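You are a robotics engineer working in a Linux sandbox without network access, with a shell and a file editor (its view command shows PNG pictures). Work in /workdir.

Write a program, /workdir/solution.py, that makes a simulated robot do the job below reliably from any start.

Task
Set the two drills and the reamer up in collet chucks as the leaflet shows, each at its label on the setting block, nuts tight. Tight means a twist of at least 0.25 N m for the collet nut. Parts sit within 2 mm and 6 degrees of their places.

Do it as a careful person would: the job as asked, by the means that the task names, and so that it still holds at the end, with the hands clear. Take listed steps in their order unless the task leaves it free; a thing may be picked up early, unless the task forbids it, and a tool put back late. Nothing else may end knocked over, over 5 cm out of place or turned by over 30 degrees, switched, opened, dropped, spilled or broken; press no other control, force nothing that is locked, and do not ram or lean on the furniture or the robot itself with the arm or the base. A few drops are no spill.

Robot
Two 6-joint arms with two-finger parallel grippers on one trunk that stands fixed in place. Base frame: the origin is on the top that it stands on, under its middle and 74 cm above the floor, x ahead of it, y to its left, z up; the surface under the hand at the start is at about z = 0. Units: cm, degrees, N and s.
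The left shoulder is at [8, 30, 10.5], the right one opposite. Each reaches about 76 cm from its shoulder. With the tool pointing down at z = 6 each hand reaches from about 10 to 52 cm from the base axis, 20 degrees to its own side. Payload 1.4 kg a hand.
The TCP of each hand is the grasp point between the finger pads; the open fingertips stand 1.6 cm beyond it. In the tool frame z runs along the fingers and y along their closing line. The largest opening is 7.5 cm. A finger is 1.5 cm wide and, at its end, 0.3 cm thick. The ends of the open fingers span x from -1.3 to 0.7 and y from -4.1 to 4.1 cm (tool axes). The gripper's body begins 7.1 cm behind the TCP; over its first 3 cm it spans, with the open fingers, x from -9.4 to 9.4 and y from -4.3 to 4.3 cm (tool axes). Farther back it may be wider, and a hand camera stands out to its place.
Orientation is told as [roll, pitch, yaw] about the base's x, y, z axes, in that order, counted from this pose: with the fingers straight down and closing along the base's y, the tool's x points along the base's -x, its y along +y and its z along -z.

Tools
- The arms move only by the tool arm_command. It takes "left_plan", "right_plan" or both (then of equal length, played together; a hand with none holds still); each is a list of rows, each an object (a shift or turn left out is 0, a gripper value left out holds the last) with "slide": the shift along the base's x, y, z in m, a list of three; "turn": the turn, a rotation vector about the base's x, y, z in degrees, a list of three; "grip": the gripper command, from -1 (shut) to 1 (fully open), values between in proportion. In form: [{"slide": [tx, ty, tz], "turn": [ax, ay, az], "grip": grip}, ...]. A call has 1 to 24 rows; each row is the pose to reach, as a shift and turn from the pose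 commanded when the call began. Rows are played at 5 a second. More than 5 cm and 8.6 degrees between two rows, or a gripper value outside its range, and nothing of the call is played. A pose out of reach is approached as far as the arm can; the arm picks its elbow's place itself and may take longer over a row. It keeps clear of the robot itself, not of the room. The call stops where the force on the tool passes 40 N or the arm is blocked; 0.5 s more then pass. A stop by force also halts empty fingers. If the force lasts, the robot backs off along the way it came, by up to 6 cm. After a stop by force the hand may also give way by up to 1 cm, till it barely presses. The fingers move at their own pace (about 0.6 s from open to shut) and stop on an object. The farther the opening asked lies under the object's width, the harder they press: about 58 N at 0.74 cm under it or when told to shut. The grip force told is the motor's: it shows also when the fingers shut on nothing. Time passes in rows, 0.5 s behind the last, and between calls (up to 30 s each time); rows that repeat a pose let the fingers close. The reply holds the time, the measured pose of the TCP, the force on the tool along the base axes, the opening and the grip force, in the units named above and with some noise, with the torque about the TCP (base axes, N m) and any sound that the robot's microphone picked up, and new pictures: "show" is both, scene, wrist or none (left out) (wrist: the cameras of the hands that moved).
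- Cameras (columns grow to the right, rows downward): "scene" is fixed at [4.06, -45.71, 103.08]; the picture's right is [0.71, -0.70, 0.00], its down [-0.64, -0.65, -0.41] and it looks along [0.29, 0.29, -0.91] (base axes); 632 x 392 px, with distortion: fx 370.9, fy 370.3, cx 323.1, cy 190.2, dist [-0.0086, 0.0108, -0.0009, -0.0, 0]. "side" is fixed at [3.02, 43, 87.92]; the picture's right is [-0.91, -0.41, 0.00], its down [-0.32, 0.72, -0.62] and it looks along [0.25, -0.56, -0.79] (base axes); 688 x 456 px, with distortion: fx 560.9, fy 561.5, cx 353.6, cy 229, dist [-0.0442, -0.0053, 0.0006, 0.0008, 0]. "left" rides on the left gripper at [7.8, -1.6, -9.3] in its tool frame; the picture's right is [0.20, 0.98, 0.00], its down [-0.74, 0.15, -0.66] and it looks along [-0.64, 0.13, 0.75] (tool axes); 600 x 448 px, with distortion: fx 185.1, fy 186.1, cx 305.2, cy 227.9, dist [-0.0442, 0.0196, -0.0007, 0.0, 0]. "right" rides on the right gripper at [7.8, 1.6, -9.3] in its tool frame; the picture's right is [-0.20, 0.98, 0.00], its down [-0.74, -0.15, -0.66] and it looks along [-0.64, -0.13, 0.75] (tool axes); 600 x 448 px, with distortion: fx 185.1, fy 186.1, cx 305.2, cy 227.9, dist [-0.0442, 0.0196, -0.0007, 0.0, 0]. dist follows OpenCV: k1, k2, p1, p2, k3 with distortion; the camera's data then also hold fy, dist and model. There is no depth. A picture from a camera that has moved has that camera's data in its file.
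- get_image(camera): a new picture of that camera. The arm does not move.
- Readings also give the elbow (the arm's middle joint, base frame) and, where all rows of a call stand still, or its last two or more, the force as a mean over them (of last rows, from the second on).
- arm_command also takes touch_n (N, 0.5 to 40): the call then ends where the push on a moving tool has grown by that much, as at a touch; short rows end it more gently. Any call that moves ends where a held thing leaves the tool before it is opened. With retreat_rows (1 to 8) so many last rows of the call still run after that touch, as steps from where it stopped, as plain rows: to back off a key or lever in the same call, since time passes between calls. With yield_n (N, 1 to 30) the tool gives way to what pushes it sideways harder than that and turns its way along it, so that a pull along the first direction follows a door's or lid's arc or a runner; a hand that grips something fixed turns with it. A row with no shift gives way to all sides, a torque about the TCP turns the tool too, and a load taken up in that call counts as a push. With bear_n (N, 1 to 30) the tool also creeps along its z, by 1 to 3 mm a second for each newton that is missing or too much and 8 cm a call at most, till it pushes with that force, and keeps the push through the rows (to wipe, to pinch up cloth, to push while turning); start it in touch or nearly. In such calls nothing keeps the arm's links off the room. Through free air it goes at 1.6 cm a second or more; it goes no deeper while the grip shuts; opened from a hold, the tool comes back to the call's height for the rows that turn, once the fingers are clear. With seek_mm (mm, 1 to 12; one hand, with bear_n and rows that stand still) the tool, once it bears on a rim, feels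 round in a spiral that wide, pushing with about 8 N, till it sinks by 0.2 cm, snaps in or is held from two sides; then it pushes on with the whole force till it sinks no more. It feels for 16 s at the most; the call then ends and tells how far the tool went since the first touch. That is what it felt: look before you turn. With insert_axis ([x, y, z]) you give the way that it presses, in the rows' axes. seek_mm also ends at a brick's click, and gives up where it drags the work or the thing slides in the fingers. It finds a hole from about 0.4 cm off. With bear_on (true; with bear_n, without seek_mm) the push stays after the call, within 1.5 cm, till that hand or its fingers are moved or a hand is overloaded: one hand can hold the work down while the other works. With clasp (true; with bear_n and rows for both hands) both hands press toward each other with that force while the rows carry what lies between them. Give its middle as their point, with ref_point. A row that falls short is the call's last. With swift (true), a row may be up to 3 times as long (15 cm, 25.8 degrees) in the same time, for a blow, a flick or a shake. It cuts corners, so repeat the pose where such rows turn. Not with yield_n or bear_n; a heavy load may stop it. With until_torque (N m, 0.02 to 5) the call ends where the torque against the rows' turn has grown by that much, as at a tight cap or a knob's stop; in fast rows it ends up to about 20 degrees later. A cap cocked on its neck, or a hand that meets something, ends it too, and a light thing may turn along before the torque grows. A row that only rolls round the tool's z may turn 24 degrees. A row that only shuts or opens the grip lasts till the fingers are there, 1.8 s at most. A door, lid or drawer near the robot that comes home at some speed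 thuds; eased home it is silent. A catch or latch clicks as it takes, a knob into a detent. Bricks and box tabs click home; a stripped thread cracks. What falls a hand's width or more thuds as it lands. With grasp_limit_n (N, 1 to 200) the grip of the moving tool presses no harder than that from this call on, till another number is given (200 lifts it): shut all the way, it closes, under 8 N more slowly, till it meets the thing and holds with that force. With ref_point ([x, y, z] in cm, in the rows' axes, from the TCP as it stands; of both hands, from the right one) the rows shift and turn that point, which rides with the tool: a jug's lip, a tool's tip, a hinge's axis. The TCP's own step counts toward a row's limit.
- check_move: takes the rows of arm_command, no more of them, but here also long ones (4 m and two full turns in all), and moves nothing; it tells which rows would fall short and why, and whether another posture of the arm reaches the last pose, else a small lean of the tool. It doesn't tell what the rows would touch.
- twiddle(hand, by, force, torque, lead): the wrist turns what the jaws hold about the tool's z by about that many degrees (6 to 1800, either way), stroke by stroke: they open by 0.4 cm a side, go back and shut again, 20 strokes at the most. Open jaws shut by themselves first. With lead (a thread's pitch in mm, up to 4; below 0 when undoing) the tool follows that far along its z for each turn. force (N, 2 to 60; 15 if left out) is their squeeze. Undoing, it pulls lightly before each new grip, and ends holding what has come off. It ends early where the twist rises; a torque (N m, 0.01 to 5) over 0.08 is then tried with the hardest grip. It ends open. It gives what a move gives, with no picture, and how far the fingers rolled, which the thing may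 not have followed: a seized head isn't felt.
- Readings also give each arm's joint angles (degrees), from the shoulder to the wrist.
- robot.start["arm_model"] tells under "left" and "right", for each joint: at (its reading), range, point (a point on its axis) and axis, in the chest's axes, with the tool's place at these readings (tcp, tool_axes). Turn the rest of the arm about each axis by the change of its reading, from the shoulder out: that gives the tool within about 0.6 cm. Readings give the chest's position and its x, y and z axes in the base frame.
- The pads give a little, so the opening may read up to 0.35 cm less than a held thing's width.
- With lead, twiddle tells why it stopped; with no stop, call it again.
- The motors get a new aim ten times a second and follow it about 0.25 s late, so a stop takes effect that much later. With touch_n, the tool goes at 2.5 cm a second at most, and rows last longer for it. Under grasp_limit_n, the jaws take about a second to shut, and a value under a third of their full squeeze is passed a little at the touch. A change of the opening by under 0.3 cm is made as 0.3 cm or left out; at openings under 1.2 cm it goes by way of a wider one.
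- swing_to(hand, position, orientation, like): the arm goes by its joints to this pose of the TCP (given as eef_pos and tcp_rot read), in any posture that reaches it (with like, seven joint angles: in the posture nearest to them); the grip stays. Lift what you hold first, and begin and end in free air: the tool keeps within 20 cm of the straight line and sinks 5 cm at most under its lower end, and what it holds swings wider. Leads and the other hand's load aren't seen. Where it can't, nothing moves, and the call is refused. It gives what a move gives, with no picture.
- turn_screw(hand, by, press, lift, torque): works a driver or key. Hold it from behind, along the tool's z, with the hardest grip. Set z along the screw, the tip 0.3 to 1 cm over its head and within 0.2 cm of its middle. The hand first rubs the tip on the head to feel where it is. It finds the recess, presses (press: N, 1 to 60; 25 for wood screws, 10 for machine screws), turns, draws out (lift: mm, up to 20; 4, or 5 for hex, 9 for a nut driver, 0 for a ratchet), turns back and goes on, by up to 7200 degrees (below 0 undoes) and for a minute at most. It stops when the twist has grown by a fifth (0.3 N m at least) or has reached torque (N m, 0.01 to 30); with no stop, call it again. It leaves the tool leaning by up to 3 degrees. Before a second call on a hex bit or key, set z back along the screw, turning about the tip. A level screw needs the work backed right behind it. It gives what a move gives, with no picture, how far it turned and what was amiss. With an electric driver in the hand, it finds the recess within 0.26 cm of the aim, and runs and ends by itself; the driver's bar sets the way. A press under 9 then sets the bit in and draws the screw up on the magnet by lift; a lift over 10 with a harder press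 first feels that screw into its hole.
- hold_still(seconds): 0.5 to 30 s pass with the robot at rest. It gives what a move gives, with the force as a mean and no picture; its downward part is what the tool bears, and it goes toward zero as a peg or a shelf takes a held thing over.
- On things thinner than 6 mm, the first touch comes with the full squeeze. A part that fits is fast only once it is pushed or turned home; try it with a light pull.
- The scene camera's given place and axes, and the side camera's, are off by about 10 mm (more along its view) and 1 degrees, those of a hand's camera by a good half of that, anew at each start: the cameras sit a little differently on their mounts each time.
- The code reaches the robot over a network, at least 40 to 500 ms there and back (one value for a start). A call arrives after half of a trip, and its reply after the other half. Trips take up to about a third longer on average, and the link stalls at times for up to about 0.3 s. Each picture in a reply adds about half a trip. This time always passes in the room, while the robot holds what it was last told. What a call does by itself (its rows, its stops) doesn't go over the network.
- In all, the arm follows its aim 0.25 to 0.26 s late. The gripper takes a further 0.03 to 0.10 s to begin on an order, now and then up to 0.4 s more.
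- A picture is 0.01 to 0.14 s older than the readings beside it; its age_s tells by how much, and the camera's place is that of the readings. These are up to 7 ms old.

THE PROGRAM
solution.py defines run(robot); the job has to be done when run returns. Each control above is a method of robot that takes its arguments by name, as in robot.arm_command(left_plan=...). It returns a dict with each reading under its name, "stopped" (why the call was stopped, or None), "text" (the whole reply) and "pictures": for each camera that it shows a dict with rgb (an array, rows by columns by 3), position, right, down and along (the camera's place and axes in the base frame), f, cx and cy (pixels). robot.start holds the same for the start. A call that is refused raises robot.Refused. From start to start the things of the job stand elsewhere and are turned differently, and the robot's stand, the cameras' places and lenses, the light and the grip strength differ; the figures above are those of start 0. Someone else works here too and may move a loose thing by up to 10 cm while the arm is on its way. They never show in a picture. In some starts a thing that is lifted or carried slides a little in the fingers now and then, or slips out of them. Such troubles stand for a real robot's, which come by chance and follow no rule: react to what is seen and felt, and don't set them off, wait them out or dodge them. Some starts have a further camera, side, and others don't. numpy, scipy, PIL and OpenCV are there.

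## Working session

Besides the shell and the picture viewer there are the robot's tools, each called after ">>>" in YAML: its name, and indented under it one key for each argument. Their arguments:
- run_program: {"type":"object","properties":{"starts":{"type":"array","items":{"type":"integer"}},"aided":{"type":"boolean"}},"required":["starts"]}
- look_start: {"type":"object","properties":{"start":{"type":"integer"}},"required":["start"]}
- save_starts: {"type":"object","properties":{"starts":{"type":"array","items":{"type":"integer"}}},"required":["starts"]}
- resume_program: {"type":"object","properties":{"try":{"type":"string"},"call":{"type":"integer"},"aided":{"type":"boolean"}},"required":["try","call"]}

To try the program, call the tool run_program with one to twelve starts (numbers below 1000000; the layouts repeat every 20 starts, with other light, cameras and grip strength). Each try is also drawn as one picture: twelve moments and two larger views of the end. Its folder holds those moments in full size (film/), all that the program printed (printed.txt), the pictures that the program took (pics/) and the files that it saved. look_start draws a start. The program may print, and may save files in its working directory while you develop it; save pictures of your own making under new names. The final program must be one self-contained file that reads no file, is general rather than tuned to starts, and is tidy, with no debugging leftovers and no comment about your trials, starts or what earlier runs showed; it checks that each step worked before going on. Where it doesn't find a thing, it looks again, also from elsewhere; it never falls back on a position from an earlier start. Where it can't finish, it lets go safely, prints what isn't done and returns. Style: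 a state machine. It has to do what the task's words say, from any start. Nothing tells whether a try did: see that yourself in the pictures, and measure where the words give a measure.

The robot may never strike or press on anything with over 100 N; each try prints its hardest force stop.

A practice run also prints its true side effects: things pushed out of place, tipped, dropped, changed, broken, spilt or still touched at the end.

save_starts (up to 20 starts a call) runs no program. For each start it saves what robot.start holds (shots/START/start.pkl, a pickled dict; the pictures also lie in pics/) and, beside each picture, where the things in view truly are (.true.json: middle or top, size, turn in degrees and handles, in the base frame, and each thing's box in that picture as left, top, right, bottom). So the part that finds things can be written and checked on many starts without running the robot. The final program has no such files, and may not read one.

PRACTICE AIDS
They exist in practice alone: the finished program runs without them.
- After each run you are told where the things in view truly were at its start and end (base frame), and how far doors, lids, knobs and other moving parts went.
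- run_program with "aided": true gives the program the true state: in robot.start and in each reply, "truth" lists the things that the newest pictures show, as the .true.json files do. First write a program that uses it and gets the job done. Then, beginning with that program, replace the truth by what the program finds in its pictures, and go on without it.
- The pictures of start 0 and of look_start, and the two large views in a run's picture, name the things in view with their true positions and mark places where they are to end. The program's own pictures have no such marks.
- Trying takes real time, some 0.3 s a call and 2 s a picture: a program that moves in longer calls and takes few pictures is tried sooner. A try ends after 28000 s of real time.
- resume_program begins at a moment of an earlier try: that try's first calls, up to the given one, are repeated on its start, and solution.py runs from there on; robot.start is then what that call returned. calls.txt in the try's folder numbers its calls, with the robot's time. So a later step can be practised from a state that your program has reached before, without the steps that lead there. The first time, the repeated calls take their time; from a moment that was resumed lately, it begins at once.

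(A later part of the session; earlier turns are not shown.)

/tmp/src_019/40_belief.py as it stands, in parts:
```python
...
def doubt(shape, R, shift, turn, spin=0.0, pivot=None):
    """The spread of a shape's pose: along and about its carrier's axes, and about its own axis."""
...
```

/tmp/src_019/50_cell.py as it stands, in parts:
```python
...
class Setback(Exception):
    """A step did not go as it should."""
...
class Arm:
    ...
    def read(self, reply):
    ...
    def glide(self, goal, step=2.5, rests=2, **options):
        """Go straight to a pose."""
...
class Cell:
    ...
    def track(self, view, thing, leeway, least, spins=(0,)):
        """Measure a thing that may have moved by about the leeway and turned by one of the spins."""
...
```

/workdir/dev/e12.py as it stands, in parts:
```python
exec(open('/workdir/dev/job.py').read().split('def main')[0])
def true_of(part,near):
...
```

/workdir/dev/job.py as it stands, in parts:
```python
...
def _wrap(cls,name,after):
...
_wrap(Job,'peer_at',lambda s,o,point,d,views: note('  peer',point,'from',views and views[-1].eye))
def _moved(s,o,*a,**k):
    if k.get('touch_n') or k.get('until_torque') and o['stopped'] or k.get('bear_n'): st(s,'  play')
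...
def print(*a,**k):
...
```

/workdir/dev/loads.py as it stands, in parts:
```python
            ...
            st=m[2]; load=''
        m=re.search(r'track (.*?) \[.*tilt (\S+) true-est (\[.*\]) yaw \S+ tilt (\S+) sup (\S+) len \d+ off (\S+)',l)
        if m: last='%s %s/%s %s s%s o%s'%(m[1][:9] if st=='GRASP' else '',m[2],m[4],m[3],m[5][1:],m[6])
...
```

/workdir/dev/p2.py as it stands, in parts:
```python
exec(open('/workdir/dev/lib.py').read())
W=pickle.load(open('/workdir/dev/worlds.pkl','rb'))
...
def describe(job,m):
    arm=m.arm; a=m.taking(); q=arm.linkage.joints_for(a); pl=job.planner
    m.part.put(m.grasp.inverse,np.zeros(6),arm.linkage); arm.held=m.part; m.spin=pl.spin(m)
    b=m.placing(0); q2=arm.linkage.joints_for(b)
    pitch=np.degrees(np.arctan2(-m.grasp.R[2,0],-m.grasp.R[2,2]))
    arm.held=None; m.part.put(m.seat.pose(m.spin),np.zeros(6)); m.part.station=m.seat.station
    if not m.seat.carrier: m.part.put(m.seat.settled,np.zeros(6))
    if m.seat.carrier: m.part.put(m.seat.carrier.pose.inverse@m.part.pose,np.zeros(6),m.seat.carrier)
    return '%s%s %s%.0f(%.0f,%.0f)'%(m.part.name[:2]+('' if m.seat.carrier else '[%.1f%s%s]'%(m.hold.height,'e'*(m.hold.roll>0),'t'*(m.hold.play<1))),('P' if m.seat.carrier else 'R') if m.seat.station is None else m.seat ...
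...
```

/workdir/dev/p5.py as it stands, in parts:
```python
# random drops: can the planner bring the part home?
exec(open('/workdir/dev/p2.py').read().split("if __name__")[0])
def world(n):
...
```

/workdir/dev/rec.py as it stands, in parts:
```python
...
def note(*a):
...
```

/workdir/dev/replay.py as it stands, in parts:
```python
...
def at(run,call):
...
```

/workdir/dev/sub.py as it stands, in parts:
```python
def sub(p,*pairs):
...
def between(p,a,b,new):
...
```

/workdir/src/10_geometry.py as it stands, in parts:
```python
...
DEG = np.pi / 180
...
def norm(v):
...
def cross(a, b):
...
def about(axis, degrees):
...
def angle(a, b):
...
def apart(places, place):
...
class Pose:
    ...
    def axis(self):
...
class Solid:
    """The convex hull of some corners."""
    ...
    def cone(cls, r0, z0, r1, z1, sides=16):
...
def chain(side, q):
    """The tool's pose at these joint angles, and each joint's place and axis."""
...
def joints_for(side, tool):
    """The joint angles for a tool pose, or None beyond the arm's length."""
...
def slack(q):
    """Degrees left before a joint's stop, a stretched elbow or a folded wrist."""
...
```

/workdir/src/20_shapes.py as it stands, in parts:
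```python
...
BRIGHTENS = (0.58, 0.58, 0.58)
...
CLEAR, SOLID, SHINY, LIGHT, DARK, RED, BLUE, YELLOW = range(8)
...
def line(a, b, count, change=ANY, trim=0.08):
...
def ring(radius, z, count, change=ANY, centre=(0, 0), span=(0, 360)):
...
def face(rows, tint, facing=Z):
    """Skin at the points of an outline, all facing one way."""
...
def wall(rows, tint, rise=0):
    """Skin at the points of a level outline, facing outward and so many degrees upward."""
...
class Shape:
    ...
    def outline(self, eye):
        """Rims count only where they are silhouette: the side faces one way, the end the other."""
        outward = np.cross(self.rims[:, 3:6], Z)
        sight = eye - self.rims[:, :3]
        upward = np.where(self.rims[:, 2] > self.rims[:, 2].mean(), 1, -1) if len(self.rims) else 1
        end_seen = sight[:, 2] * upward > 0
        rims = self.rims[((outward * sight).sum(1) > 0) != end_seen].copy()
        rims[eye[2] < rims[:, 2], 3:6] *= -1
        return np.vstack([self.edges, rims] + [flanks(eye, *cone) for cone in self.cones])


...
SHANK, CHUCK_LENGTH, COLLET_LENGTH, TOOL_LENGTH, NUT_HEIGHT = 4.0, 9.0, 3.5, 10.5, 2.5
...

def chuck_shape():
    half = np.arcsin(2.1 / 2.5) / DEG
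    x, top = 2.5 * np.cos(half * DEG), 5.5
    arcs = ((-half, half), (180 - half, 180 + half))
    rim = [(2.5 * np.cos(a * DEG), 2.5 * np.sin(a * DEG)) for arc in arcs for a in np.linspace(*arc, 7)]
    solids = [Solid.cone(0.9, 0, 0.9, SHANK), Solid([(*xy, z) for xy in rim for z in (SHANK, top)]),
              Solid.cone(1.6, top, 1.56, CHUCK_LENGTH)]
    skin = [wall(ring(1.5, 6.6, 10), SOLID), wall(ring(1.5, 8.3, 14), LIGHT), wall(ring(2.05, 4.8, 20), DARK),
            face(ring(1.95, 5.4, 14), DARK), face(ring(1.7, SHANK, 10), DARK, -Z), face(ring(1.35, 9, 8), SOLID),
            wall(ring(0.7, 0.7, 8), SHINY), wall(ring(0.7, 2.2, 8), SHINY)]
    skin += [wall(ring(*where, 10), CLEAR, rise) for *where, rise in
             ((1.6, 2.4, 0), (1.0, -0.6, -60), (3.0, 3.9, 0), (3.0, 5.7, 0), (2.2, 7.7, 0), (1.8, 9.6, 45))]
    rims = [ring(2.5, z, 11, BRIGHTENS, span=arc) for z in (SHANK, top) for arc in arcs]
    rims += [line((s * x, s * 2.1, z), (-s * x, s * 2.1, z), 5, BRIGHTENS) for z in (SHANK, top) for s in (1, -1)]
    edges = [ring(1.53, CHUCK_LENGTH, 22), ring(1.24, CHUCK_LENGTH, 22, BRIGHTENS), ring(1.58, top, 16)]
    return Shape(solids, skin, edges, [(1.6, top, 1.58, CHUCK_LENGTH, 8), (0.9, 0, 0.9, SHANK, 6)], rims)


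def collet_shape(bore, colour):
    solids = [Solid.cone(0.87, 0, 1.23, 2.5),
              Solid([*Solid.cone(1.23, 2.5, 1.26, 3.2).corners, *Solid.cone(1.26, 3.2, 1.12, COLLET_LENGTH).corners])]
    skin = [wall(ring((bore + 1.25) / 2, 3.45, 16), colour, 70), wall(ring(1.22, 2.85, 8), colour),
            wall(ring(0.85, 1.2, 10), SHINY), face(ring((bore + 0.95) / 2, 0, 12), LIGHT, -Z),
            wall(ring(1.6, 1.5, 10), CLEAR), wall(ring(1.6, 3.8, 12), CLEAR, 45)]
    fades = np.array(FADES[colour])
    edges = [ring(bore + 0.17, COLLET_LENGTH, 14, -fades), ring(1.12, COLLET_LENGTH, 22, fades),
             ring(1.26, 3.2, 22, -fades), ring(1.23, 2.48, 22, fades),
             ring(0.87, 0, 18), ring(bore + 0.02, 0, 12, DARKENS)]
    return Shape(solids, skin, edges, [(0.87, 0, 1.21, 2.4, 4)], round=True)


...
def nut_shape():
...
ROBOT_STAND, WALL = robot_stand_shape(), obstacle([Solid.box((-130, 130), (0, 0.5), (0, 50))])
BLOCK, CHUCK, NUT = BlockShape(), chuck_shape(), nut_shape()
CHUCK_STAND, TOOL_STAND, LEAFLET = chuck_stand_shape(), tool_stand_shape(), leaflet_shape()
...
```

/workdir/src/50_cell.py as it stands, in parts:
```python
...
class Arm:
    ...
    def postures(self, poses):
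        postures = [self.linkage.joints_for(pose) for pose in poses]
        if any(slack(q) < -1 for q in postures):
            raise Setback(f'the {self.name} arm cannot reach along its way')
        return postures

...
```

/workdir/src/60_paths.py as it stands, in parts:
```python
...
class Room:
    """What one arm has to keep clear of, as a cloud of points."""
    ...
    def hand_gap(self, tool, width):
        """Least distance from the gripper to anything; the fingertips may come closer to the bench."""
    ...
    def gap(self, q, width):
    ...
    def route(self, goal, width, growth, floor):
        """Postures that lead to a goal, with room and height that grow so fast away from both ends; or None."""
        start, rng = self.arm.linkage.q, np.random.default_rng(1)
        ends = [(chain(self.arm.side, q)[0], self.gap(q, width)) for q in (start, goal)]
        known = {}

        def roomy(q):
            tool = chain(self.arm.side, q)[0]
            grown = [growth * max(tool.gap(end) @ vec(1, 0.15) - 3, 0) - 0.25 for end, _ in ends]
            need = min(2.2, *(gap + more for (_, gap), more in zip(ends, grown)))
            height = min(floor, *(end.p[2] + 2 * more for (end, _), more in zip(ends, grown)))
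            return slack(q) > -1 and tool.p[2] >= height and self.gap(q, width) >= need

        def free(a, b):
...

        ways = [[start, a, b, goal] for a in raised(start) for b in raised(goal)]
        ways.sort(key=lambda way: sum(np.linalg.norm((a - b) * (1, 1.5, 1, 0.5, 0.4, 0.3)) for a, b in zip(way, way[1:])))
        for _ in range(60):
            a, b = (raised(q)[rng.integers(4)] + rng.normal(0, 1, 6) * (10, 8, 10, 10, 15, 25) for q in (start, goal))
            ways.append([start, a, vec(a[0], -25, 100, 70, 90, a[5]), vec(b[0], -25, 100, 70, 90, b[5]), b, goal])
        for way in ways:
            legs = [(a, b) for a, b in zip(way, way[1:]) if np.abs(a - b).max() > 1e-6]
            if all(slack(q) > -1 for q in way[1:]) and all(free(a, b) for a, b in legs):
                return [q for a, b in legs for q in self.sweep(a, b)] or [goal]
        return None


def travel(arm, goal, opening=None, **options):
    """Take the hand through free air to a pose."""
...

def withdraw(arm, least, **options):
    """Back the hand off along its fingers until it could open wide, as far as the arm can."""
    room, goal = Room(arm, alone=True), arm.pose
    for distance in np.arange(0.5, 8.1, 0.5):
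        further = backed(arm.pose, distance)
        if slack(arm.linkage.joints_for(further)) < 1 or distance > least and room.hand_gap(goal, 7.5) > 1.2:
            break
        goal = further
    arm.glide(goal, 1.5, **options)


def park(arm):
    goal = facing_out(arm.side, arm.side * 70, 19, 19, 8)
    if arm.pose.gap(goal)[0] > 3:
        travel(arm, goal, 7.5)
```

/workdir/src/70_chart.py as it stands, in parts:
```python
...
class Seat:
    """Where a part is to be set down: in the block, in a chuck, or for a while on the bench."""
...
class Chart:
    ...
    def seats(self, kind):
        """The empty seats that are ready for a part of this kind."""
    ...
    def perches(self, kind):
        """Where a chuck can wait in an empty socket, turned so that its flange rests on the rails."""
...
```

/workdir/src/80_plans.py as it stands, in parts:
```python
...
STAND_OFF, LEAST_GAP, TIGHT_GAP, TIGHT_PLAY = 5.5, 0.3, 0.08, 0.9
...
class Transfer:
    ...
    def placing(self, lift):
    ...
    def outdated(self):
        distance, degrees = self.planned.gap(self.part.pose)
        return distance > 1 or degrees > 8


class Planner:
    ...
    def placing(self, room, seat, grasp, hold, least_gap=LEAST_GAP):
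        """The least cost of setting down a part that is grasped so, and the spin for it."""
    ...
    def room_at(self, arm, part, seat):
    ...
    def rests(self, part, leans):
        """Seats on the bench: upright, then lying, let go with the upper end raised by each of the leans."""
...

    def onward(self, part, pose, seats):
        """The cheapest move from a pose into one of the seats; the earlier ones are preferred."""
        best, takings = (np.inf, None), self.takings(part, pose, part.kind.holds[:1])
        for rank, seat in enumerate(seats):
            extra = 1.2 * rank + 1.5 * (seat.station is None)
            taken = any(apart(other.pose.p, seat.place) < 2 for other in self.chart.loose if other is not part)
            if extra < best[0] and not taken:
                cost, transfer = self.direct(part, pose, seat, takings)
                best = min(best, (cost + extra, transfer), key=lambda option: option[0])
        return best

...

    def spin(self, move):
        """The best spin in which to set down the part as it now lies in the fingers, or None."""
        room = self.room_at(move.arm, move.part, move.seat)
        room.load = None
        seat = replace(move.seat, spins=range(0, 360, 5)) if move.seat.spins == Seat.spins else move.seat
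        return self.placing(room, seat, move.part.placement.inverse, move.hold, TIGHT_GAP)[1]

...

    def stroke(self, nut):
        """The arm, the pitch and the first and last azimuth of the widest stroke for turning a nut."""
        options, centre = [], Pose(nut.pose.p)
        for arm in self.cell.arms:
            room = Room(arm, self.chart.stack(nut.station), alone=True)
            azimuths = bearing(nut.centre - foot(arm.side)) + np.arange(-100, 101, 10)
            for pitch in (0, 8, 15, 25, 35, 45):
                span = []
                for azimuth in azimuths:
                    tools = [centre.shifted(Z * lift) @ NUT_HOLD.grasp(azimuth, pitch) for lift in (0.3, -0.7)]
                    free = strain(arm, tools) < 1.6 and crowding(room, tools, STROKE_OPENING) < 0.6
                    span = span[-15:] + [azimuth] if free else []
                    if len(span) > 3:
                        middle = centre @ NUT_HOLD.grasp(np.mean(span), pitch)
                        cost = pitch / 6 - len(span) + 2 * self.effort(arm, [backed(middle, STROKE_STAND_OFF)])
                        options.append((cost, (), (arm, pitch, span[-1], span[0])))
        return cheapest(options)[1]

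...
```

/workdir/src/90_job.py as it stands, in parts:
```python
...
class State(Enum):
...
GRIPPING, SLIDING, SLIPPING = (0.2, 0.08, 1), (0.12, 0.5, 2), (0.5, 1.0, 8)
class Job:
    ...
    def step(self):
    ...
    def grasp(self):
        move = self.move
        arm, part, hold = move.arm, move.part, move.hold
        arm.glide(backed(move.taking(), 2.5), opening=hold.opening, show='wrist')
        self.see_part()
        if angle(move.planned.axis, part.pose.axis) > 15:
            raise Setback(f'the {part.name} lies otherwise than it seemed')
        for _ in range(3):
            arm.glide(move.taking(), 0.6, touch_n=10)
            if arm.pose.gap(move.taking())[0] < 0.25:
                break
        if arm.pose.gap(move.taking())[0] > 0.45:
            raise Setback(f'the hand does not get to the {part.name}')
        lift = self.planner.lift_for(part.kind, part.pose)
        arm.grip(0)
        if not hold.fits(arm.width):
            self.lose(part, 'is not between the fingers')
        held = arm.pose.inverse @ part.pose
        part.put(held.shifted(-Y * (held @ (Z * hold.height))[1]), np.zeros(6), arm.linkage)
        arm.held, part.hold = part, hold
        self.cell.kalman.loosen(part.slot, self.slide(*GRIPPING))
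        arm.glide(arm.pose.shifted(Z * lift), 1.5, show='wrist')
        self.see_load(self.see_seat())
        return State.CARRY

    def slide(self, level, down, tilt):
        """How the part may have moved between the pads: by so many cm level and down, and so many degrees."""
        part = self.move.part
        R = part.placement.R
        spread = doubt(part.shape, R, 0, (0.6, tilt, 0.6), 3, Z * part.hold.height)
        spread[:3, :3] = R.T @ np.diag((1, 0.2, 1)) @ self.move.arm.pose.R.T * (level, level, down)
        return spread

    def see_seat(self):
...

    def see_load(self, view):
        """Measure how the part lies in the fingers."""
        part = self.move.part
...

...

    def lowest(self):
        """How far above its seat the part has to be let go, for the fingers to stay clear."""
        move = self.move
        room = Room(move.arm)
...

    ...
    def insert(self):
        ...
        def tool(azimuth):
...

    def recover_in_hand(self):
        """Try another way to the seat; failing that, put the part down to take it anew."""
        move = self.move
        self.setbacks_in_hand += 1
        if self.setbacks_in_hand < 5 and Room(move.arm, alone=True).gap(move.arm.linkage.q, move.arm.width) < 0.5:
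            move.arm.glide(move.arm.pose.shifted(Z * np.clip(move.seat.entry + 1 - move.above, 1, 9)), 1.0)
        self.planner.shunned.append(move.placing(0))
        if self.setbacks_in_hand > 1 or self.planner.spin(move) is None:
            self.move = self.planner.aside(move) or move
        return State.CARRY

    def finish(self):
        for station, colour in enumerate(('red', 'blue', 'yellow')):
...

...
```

View /workdir/v/o.png

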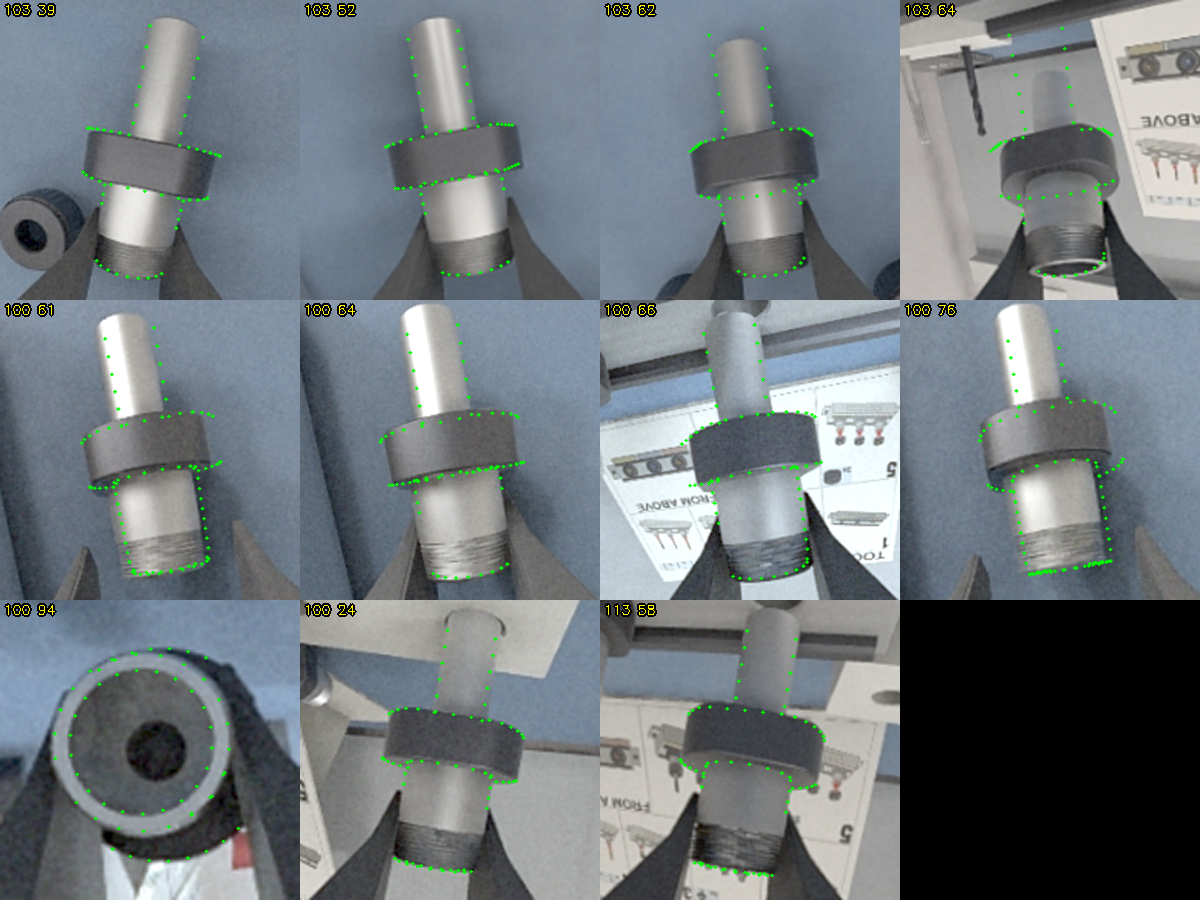

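```bash
cd /workdir && cat > /tmp/ed.py <<'E'
import sys; sys.path.insert(0,'/workdir/dev')
from sub import *
between('20_shapes.py','def chuck_shape():','def collet_shape(','''class ChuckShape(Shape):
    FLANGE_TOP = 5.5

    def __init__(self):
        half = np.arcsin(2.1 / 2.5) / DEG
        x, top = 2.5 * np.cos(half * DEG), self.FLANGE_TOP
        arcs = ((-half, half), (180 - half, 180 + half))
        self.flange = np.array([about(Z, a) @ X * 2.5 for arc in arcs for a in np.linspace(*arc, 7)])
        solids = [Solid.cone(0.9, 0, 0.9, SHANK), Solid([*self.flange + Z * SHANK, *self.flange + Z * top]),
                  Solid.cone(1.6, top, 1.56, CHUCK_LENGTH)]
        skin = [wall(ring(1.5, 6.6, 10), SOLID), wall(ring(1.5, 8.3, 14), LIGHT), wall(ring(2.05, 4.8, 20), DARK),
                face(ring(1.95, 5.4, 14), DARK), face(ring(1.7, SHANK, 10), DARK, -Z), face(ring(1.35, 9, 8), SOLID),
                wall(ring(0.7, 0.7, 8), SHINY), wall(ring(0.7, 2.2, 8), SHINY)]
        skin += [wall(ring(*where, 10), CLEAR, rise) for *where, rise in
                 ((1.6, 2.4, 0), (1.0, -0.6, -60), (3.0, 3.9, 0), (3.0, 5.7, 0), (2.2, 7.7, 0), (1.8, 9.6, 45))]
        rims = [ring(2.5, z, 11, BRIGHTENS, span=arc) for z in (SHANK, top) for arc in arcs] + [ring(0.87, 0, 14)]
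        rims += [line((s * x, s * 2.1, z), (-s * x, s * 2.1, z), 5, BRIGHTENS) for z in (SHANK, top) for s in (1, -1)]
        edges = [ring(1.53, CHUCK_LENGTH, 22), ring(1.24, CHUCK_LENGTH, 22, BRIGHTENS), ring(1.58, top, 16)]
        super().__init__(solids, skin, edges, [(1.6, top, 1.58, CHUCK_LENGTH, 8), (0.9, 0, 0.9, SHANK, 6)], rims)

    def outline(self, eye):
        """The flange's sides lie at the corners that stand out farthest."""
        sights, sides = self.flange - eye * (1, 1, 0), []
        aside = np.cross(eye, sights)[:, 2] / np.linalg.norm(sights, axis=1)
        for corner, sign in ((aside.argmax(), 1), (aside.argmin(), -1)) if np.hypot(*eye[:2]) > 4 else ():
            ends = self.flange[corner] + np.outer((SHANK, self.FLANGE_TOP), Z)
            sides.append(line(*ends[::sign], 5, BRIGHTENS, 0.15))
        return np.vstack([super().outline(eye), *sides])


''')
sub('20_shapes.py',("chuck_shape(), nut_shape()","ChuckShape(), nut_shape()"),
("        upward = np.where(self.rims[:, 2] > self.rims[:, 2].mean(), 1, -1) if len(self.rims) else 1\n        end_seen = sight[:, 2] * upward > 0\n",
 "        end_seen = sight[:, 2] * (self.rims[:, 2] - self.height / 2) > 0\n"))
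sub('80_plans.py',('''        distance, degrees = self.planned.gap(self.part.pose)
        return distance > 1 or degrees > 8
''','''        """Whether the part lies otherwise than planned for; the spin of a lying one is too unsure to count."""
        pose = self.part.pose
        distance, degrees = self.planned.gap(pose)
        return distance > 1 or (degrees if pose.axis[2] > 0.9 else angle(pose.axis, self.planned.axis)) > 8
'''))
between('80_plans.py','    def spin(self, move):','    def stroke(','''    def destination(self, move, giving_up):
        """The move, with a seat and a spin for the part as it now lies in the fingers: as planned, or any other."""
        part, chart = move.part, self.chart
        others = self.vacant(chart.seats(part.kind) + chart.perches(part.kind), part) if move.seat.carrier else []
        for seat in itertools.chain([] if giving_up else [move.seat, *others], self.rests(part, (0, 15, 30, 45, 60, 90))):
            room = self.room_at(move.arm, part, seat)
            room.load = None
            finer = replace(seat, spins=range(0, 360, 5)) if seat.spins == Seat.spins else seat
            spin = self.placing(room, finer, part.placement.inverse, move.hold, TIGHT_GAP)[1]
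            if spin is not None:
                return replace(move, seat=seat, spin=spin)
        return None

''')
sub('80_plans.py',('''        for rank, seat in enumerate(seats):
            extra = 1.2 * rank + 1.5 * (seat.station is None)
            taken = any(apart(other.pose.p, seat.place) < 2 for other in self.chart.loose if other is not part)
            if extra < best[0] and not taken:
''','''        for rank, seat in enumerate(self.vacant(seats, part)):
            extra = 1.2 * rank + 1.5 * (seat.station is None)
            if extra < best[0]:
'''),('''    def onward(''','''    def vacant(self, seats, part):
        return [seat for seat in seats
                if all(apart(other.pose.p, seat.place) > 2 for other in self.chart.loose if other is not part)]

    def onward('''))
between('60_paths.py','def withdraw(','def park(','''def retreat(arm, way, least, most, **options):
    """Move the hand straight, as far as the arm can: by the least distance, and on until it could open wide."""
    room, goal = Room(arm, alone=True), arm.pose
    for distance in np.arange(0.5, most + 0.1, 0.5):
        further = arm.pose.shifted(way * distance)
        if slack(arm.linkage.joints_for(further)) < 1 or distance > least and room.hand_gap(goal, 7.5) > 1.2:
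            break
        goal = further
    arm.glide(goal, 1.5, **options)


def withdraw(arm, least, **options):
    retreat(arm, -arm.pose.axis, least, 8, **options)


''')
sub('60_paths.py',("        known = {}\n","        known, limit = {}, min(slack(start), 0) - 1\n"),
("return slack(q) > -1 and tool.p[2]","return slack(q) > limit and tool.p[2]"),("all(slack(q) > -1 for q in way[1:])","all(slack(q) > limit for q in way)"))
sub('50_cell.py',("        if any(slack(q) < -1 for q in postures):","        if min(map(slack, postures)) < min(slack(self.linkage.q), 0) - 1:"))
between('90_job.py','    def see_load(','    def lowest(','''    def see_load(self, view, spins=(0,)):
        """Measure how the part lies in the fingers."""
        trials = ((SLIDING, 0.5), (SLIPPING, 0.45), (SLIDING, 0.3))[self.setbacks_in_hand > 0:]
        if not any(self.cell.track(view, self.move.part, self.slide(*way), least, spins) for way, least in trials):
            raise Setback(f'the {self.move.part.name} cannot be made out between the fingers')

    def carry(self):
        giving_up = self.setbacks_in_hand > 1 + (self.move.seat.carrier is not None)
        move = self.planner.destination(self.move, giving_up)
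        if not move:
            raise Setback(f'the {self.move.part.name} cannot be set down as it is held')
        self.move = move
        travel(move.arm, move.placing(move.seat.entry + 1.5), show='wrist')
        self.see_load(self.see_seat())
        shifted = move.arm.pose.gap(move.placing(move.seat.entry + 1.5))[1] > 10
        self.setbacks_in_hand += 0.5 * shifted
        return State.CARRY if shifted and not giving_up else State.INSERT

''')
sub('90_job.py',("        self.see_load(self.see_seat())\n        return State.CARRY\n\n    def slide","        self.see_load(self.see_seat(), part.spins)\n        return State.CARRY\n\n    def slide"),
('''        R = part.placement.R
        spread = doubt(part.shape, R, 0, (0.6, tilt, 0.6)''','''        R, droops = part.placement.R, part.shape is CHUCK and self.move.planned.axis[2] < 0.9
        spread = doubt(part.shape, R, 0, (0.6, tilt + 10 * droops, 0.6)'''),
("        arm.glide(arm.pose.shifted(Z * lift), 1.5, show='wrist')","        retreat(arm, Z, lift, lift, show='wrist')"))
between('90_job.py','    def recover_in_hand(','    def finish(','''    def recover_in_hand(self):
        """Lift the part clear, to try another way to a seat or to put it down."""
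        move = self.move
        self.setbacks_in_hand += 1
        self.planner.shunned.append(move.placing(0))
        if self.setbacks_in_hand < 5 and Room(move.arm, alone=True).gap(move.arm.linkage.q, move.arm.width) < 0.5:
            lift = np.clip(move.seat.entry + 1 - move.above, 1, 9)
            retreat(move.arm, Z, lift, lift)
        return State.CARRY

''')
sub('/workdir/dev/p2.py',("m.spin=pl.spin(m)","m=pl.destination(m,False)"))
sub('/workdir/dev/job.py',("def _moved(","_wrap(Planner,'destination',lambda s,o,m,g: o and o.seat is not m.seat and note('!other seat',o.seat.station,bool(o.seat.carrier)))\ndef _moved("))
E
python3 /tmp/ed.py
cat > dev/rp.py <<'E'
# rp.py RUN call steps : replay some steps with notes
exec(open('/workdir/dev/replay.py').read())
exec(open('/workdir/dev/job.py').read())
def again(run,call,steps):
    job,rp=at(run,call); BASE[0]=call
    try:
        for i in range(steps): note('==',job.state.name); job.step()
    except Stop as e: print('stop',e)
    return job
if __name__=='__main__':
    for a in sys.argv[1:]:
        r,c,n=a.split(':'); print(r); again(r,int(c),int(n))
E
python3 dev/rp.py 020_start103:33:2 020_start103:48:2 020_start103:58:2 020_start100:57:1 020_start100:60:2 020_start100:73:1 020_start100:75:1 020_start100:19:2 | grep 'track\|start\|!\|stop ' | sed -e 's/  */ /g' -e 's/true-est/T/'
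```

```text
[-1] !! 020_start103
020_start103
[34] track chuck [25.09 2.94 2.07] yaw -97.3 tilt 92.0 T [-0.09 0.06 0.03] yaw -96.0 tilt 90 sup 0.53 len 364 off 2.8
[39] track chuck [24.91 2.82 3.86] yaw -97.8 tilt 87.4 T [-0.31 0.08 -0.36] yaw -96.0 tilt 82 sup 0.51 len 333 off 1.8
[39] !other seat 0 True
[41] track chuck [22.39 -1.81 3.51] yaw 89.3 tilt 87.5 T [ 0.11 -0.09 -0.41] yaw 92.0 tilt 81 NOFIT
[41] track chuck [22.38 -1.81 3.53] yaw 89.4 tilt 87.7 T [ 0.12 -0.09 -0.43] yaw 92.0 tilt 81 sup 0.49 len 365 off 1.8
[41] !! 020_start103
020_start103
[49] track chuck [22.45 -2.06 2.03] yaw -94.3 tilt 88.5 T [0.05 0.16 0.07] yaw 91.0 tilt 90 sup 0.56 len 351 off 1.5
[52] track chuck [23.21 -1.87 2.67] yaw -128.8 tilt 72.4 T [0.09 0.17 0.03] yaw 89.0 tilt 70 sup 0.56 len 317 off 1.8
[52] !other seat None True
[53] !! stop diverged at 54: get_image vs arm_command
stop diverged at 54: get_image vs arm_command
[53] !! 020_start103
020_start103
[59] track chuck [22.02 -2.08 2.16] yaw 45.1 tilt 90.2 T [ 0.28 0.08 -0.06] yaw -134.0 tilt 90 sup 0.53 len 329 off 1.1
[62] track chuck [21.79 -1.7 4.09] yaw 44.7 tilt 88.9 T [ 0.31 0.3 -1.29] yaw -134.0 tilt 65 NOFIT
[62] track chuck [21.79 -1.7 4.09] yaw 44.7 tilt 88.9 T [ 0.31 0.3 -1.29] yaw -134.0 tilt 65 NOFIT
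[62] track chuck [21.9 -1.7 3.01] yaw 44.4 tilt 71.2 T [ 0.2 0.3 -0.21] yaw -134.0 tilt 65 sup 0.42 len 420 off 2.9
[64] track chuck [ 31.51 -37.13 10.34] yaw -115.3 tilt 15.7 T [ 1.09 -0.17 0.56] yaw 69.0 tilt 41 NOFIT
[64] track chuck [ 31.51 -37.13 10.34] yaw -115.3 tilt 15.7 T [ 1.09 -0.17 0.56] yaw 69.0 tilt 41 NOFIT
[64] track chuck [ 32.59 -37.6 10.65] yaw -114.2 tilt 34.5 T [0.01 0.3 0.25] yaw 69.0 tilt 41 sup 0.35 len 415 off 1.9
[64] !! 020_start100
020_start100
[59] track chuck [ 41.62 -14.11 2.07] yaw -179.5 tilt 94.4 T [0.18 0.01 0.33] yaw -1.0 tilt 90 sup 0.52 len 431 off 2.0
[59] !! 020_start100
020_start100
[61] track chuck [ 41.51 -14.25 2.38] yaw 176.1 tilt 90.9 T [0.29 0.15 0.02] yaw -1.0 tilt 90 sup 0.54 len 425 off 1.9
[64] !! grasp: the hand does not get to the chuck
[66] !! 020_start100
020_start100
[74] track chuck [ 42.23 -17.5 1.41] yaw 1.8 tilt 93.3 T [0.27 0.1 0.99] yaw 0.0 tilt 90 sup 0.51 len 413 off 1.5
[74] !! 020_start100
020_start100
[76] track chuck [ 42.23 -17.56 2.37] yaw 3.9 tilt 89.5 T [0.27 0.16 0.03] yaw 0.0 tilt 90 sup 0.52 len 488 off 0.8
[79] !! grasp: the hand does not get to the chuck
[79] !! 020_start100
020_start100
[20] track chuck [46.11 18.22 5.14] yaw -87.3 tilt 0.6 T [-0.01 0.38 -0.04] yaw -111.0 tilt 0 sup 0.71 len 247 off 0.6
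```

```bash
cd /workdir && ls && wc -l src/* && cat dev/build.sh
```

```text
__pycache__
dev
pics
runs
shots
solution.py
src
start0
v
   239 src/10_geometry.py
   355 src/20_shapes.py
   208 src/30_vision.py
   153 src/40_belief.py
   190 src/45_search.py
   203 src/50_cell.py
   135 src/60_paths.py
   196 src/70_chart.py
   222 src/75_scout.py
   273 src/80_plans.py
   413 src/90_job.py
  2587 total
#!/bin/bash
# build.sh job.py ['python line' ...] -> solution.py with recorder ; build.sh final -> clean
cd /workdir
if [ "$1" = final ]; then cat src/*.py > solution.py; else cat src/*.py dev/rec.py dev/$1 > solution.py; shift; for l in "$@"; do echo "$l" >> solution.py; done; fi
python3 -m py_compile solution.py
```

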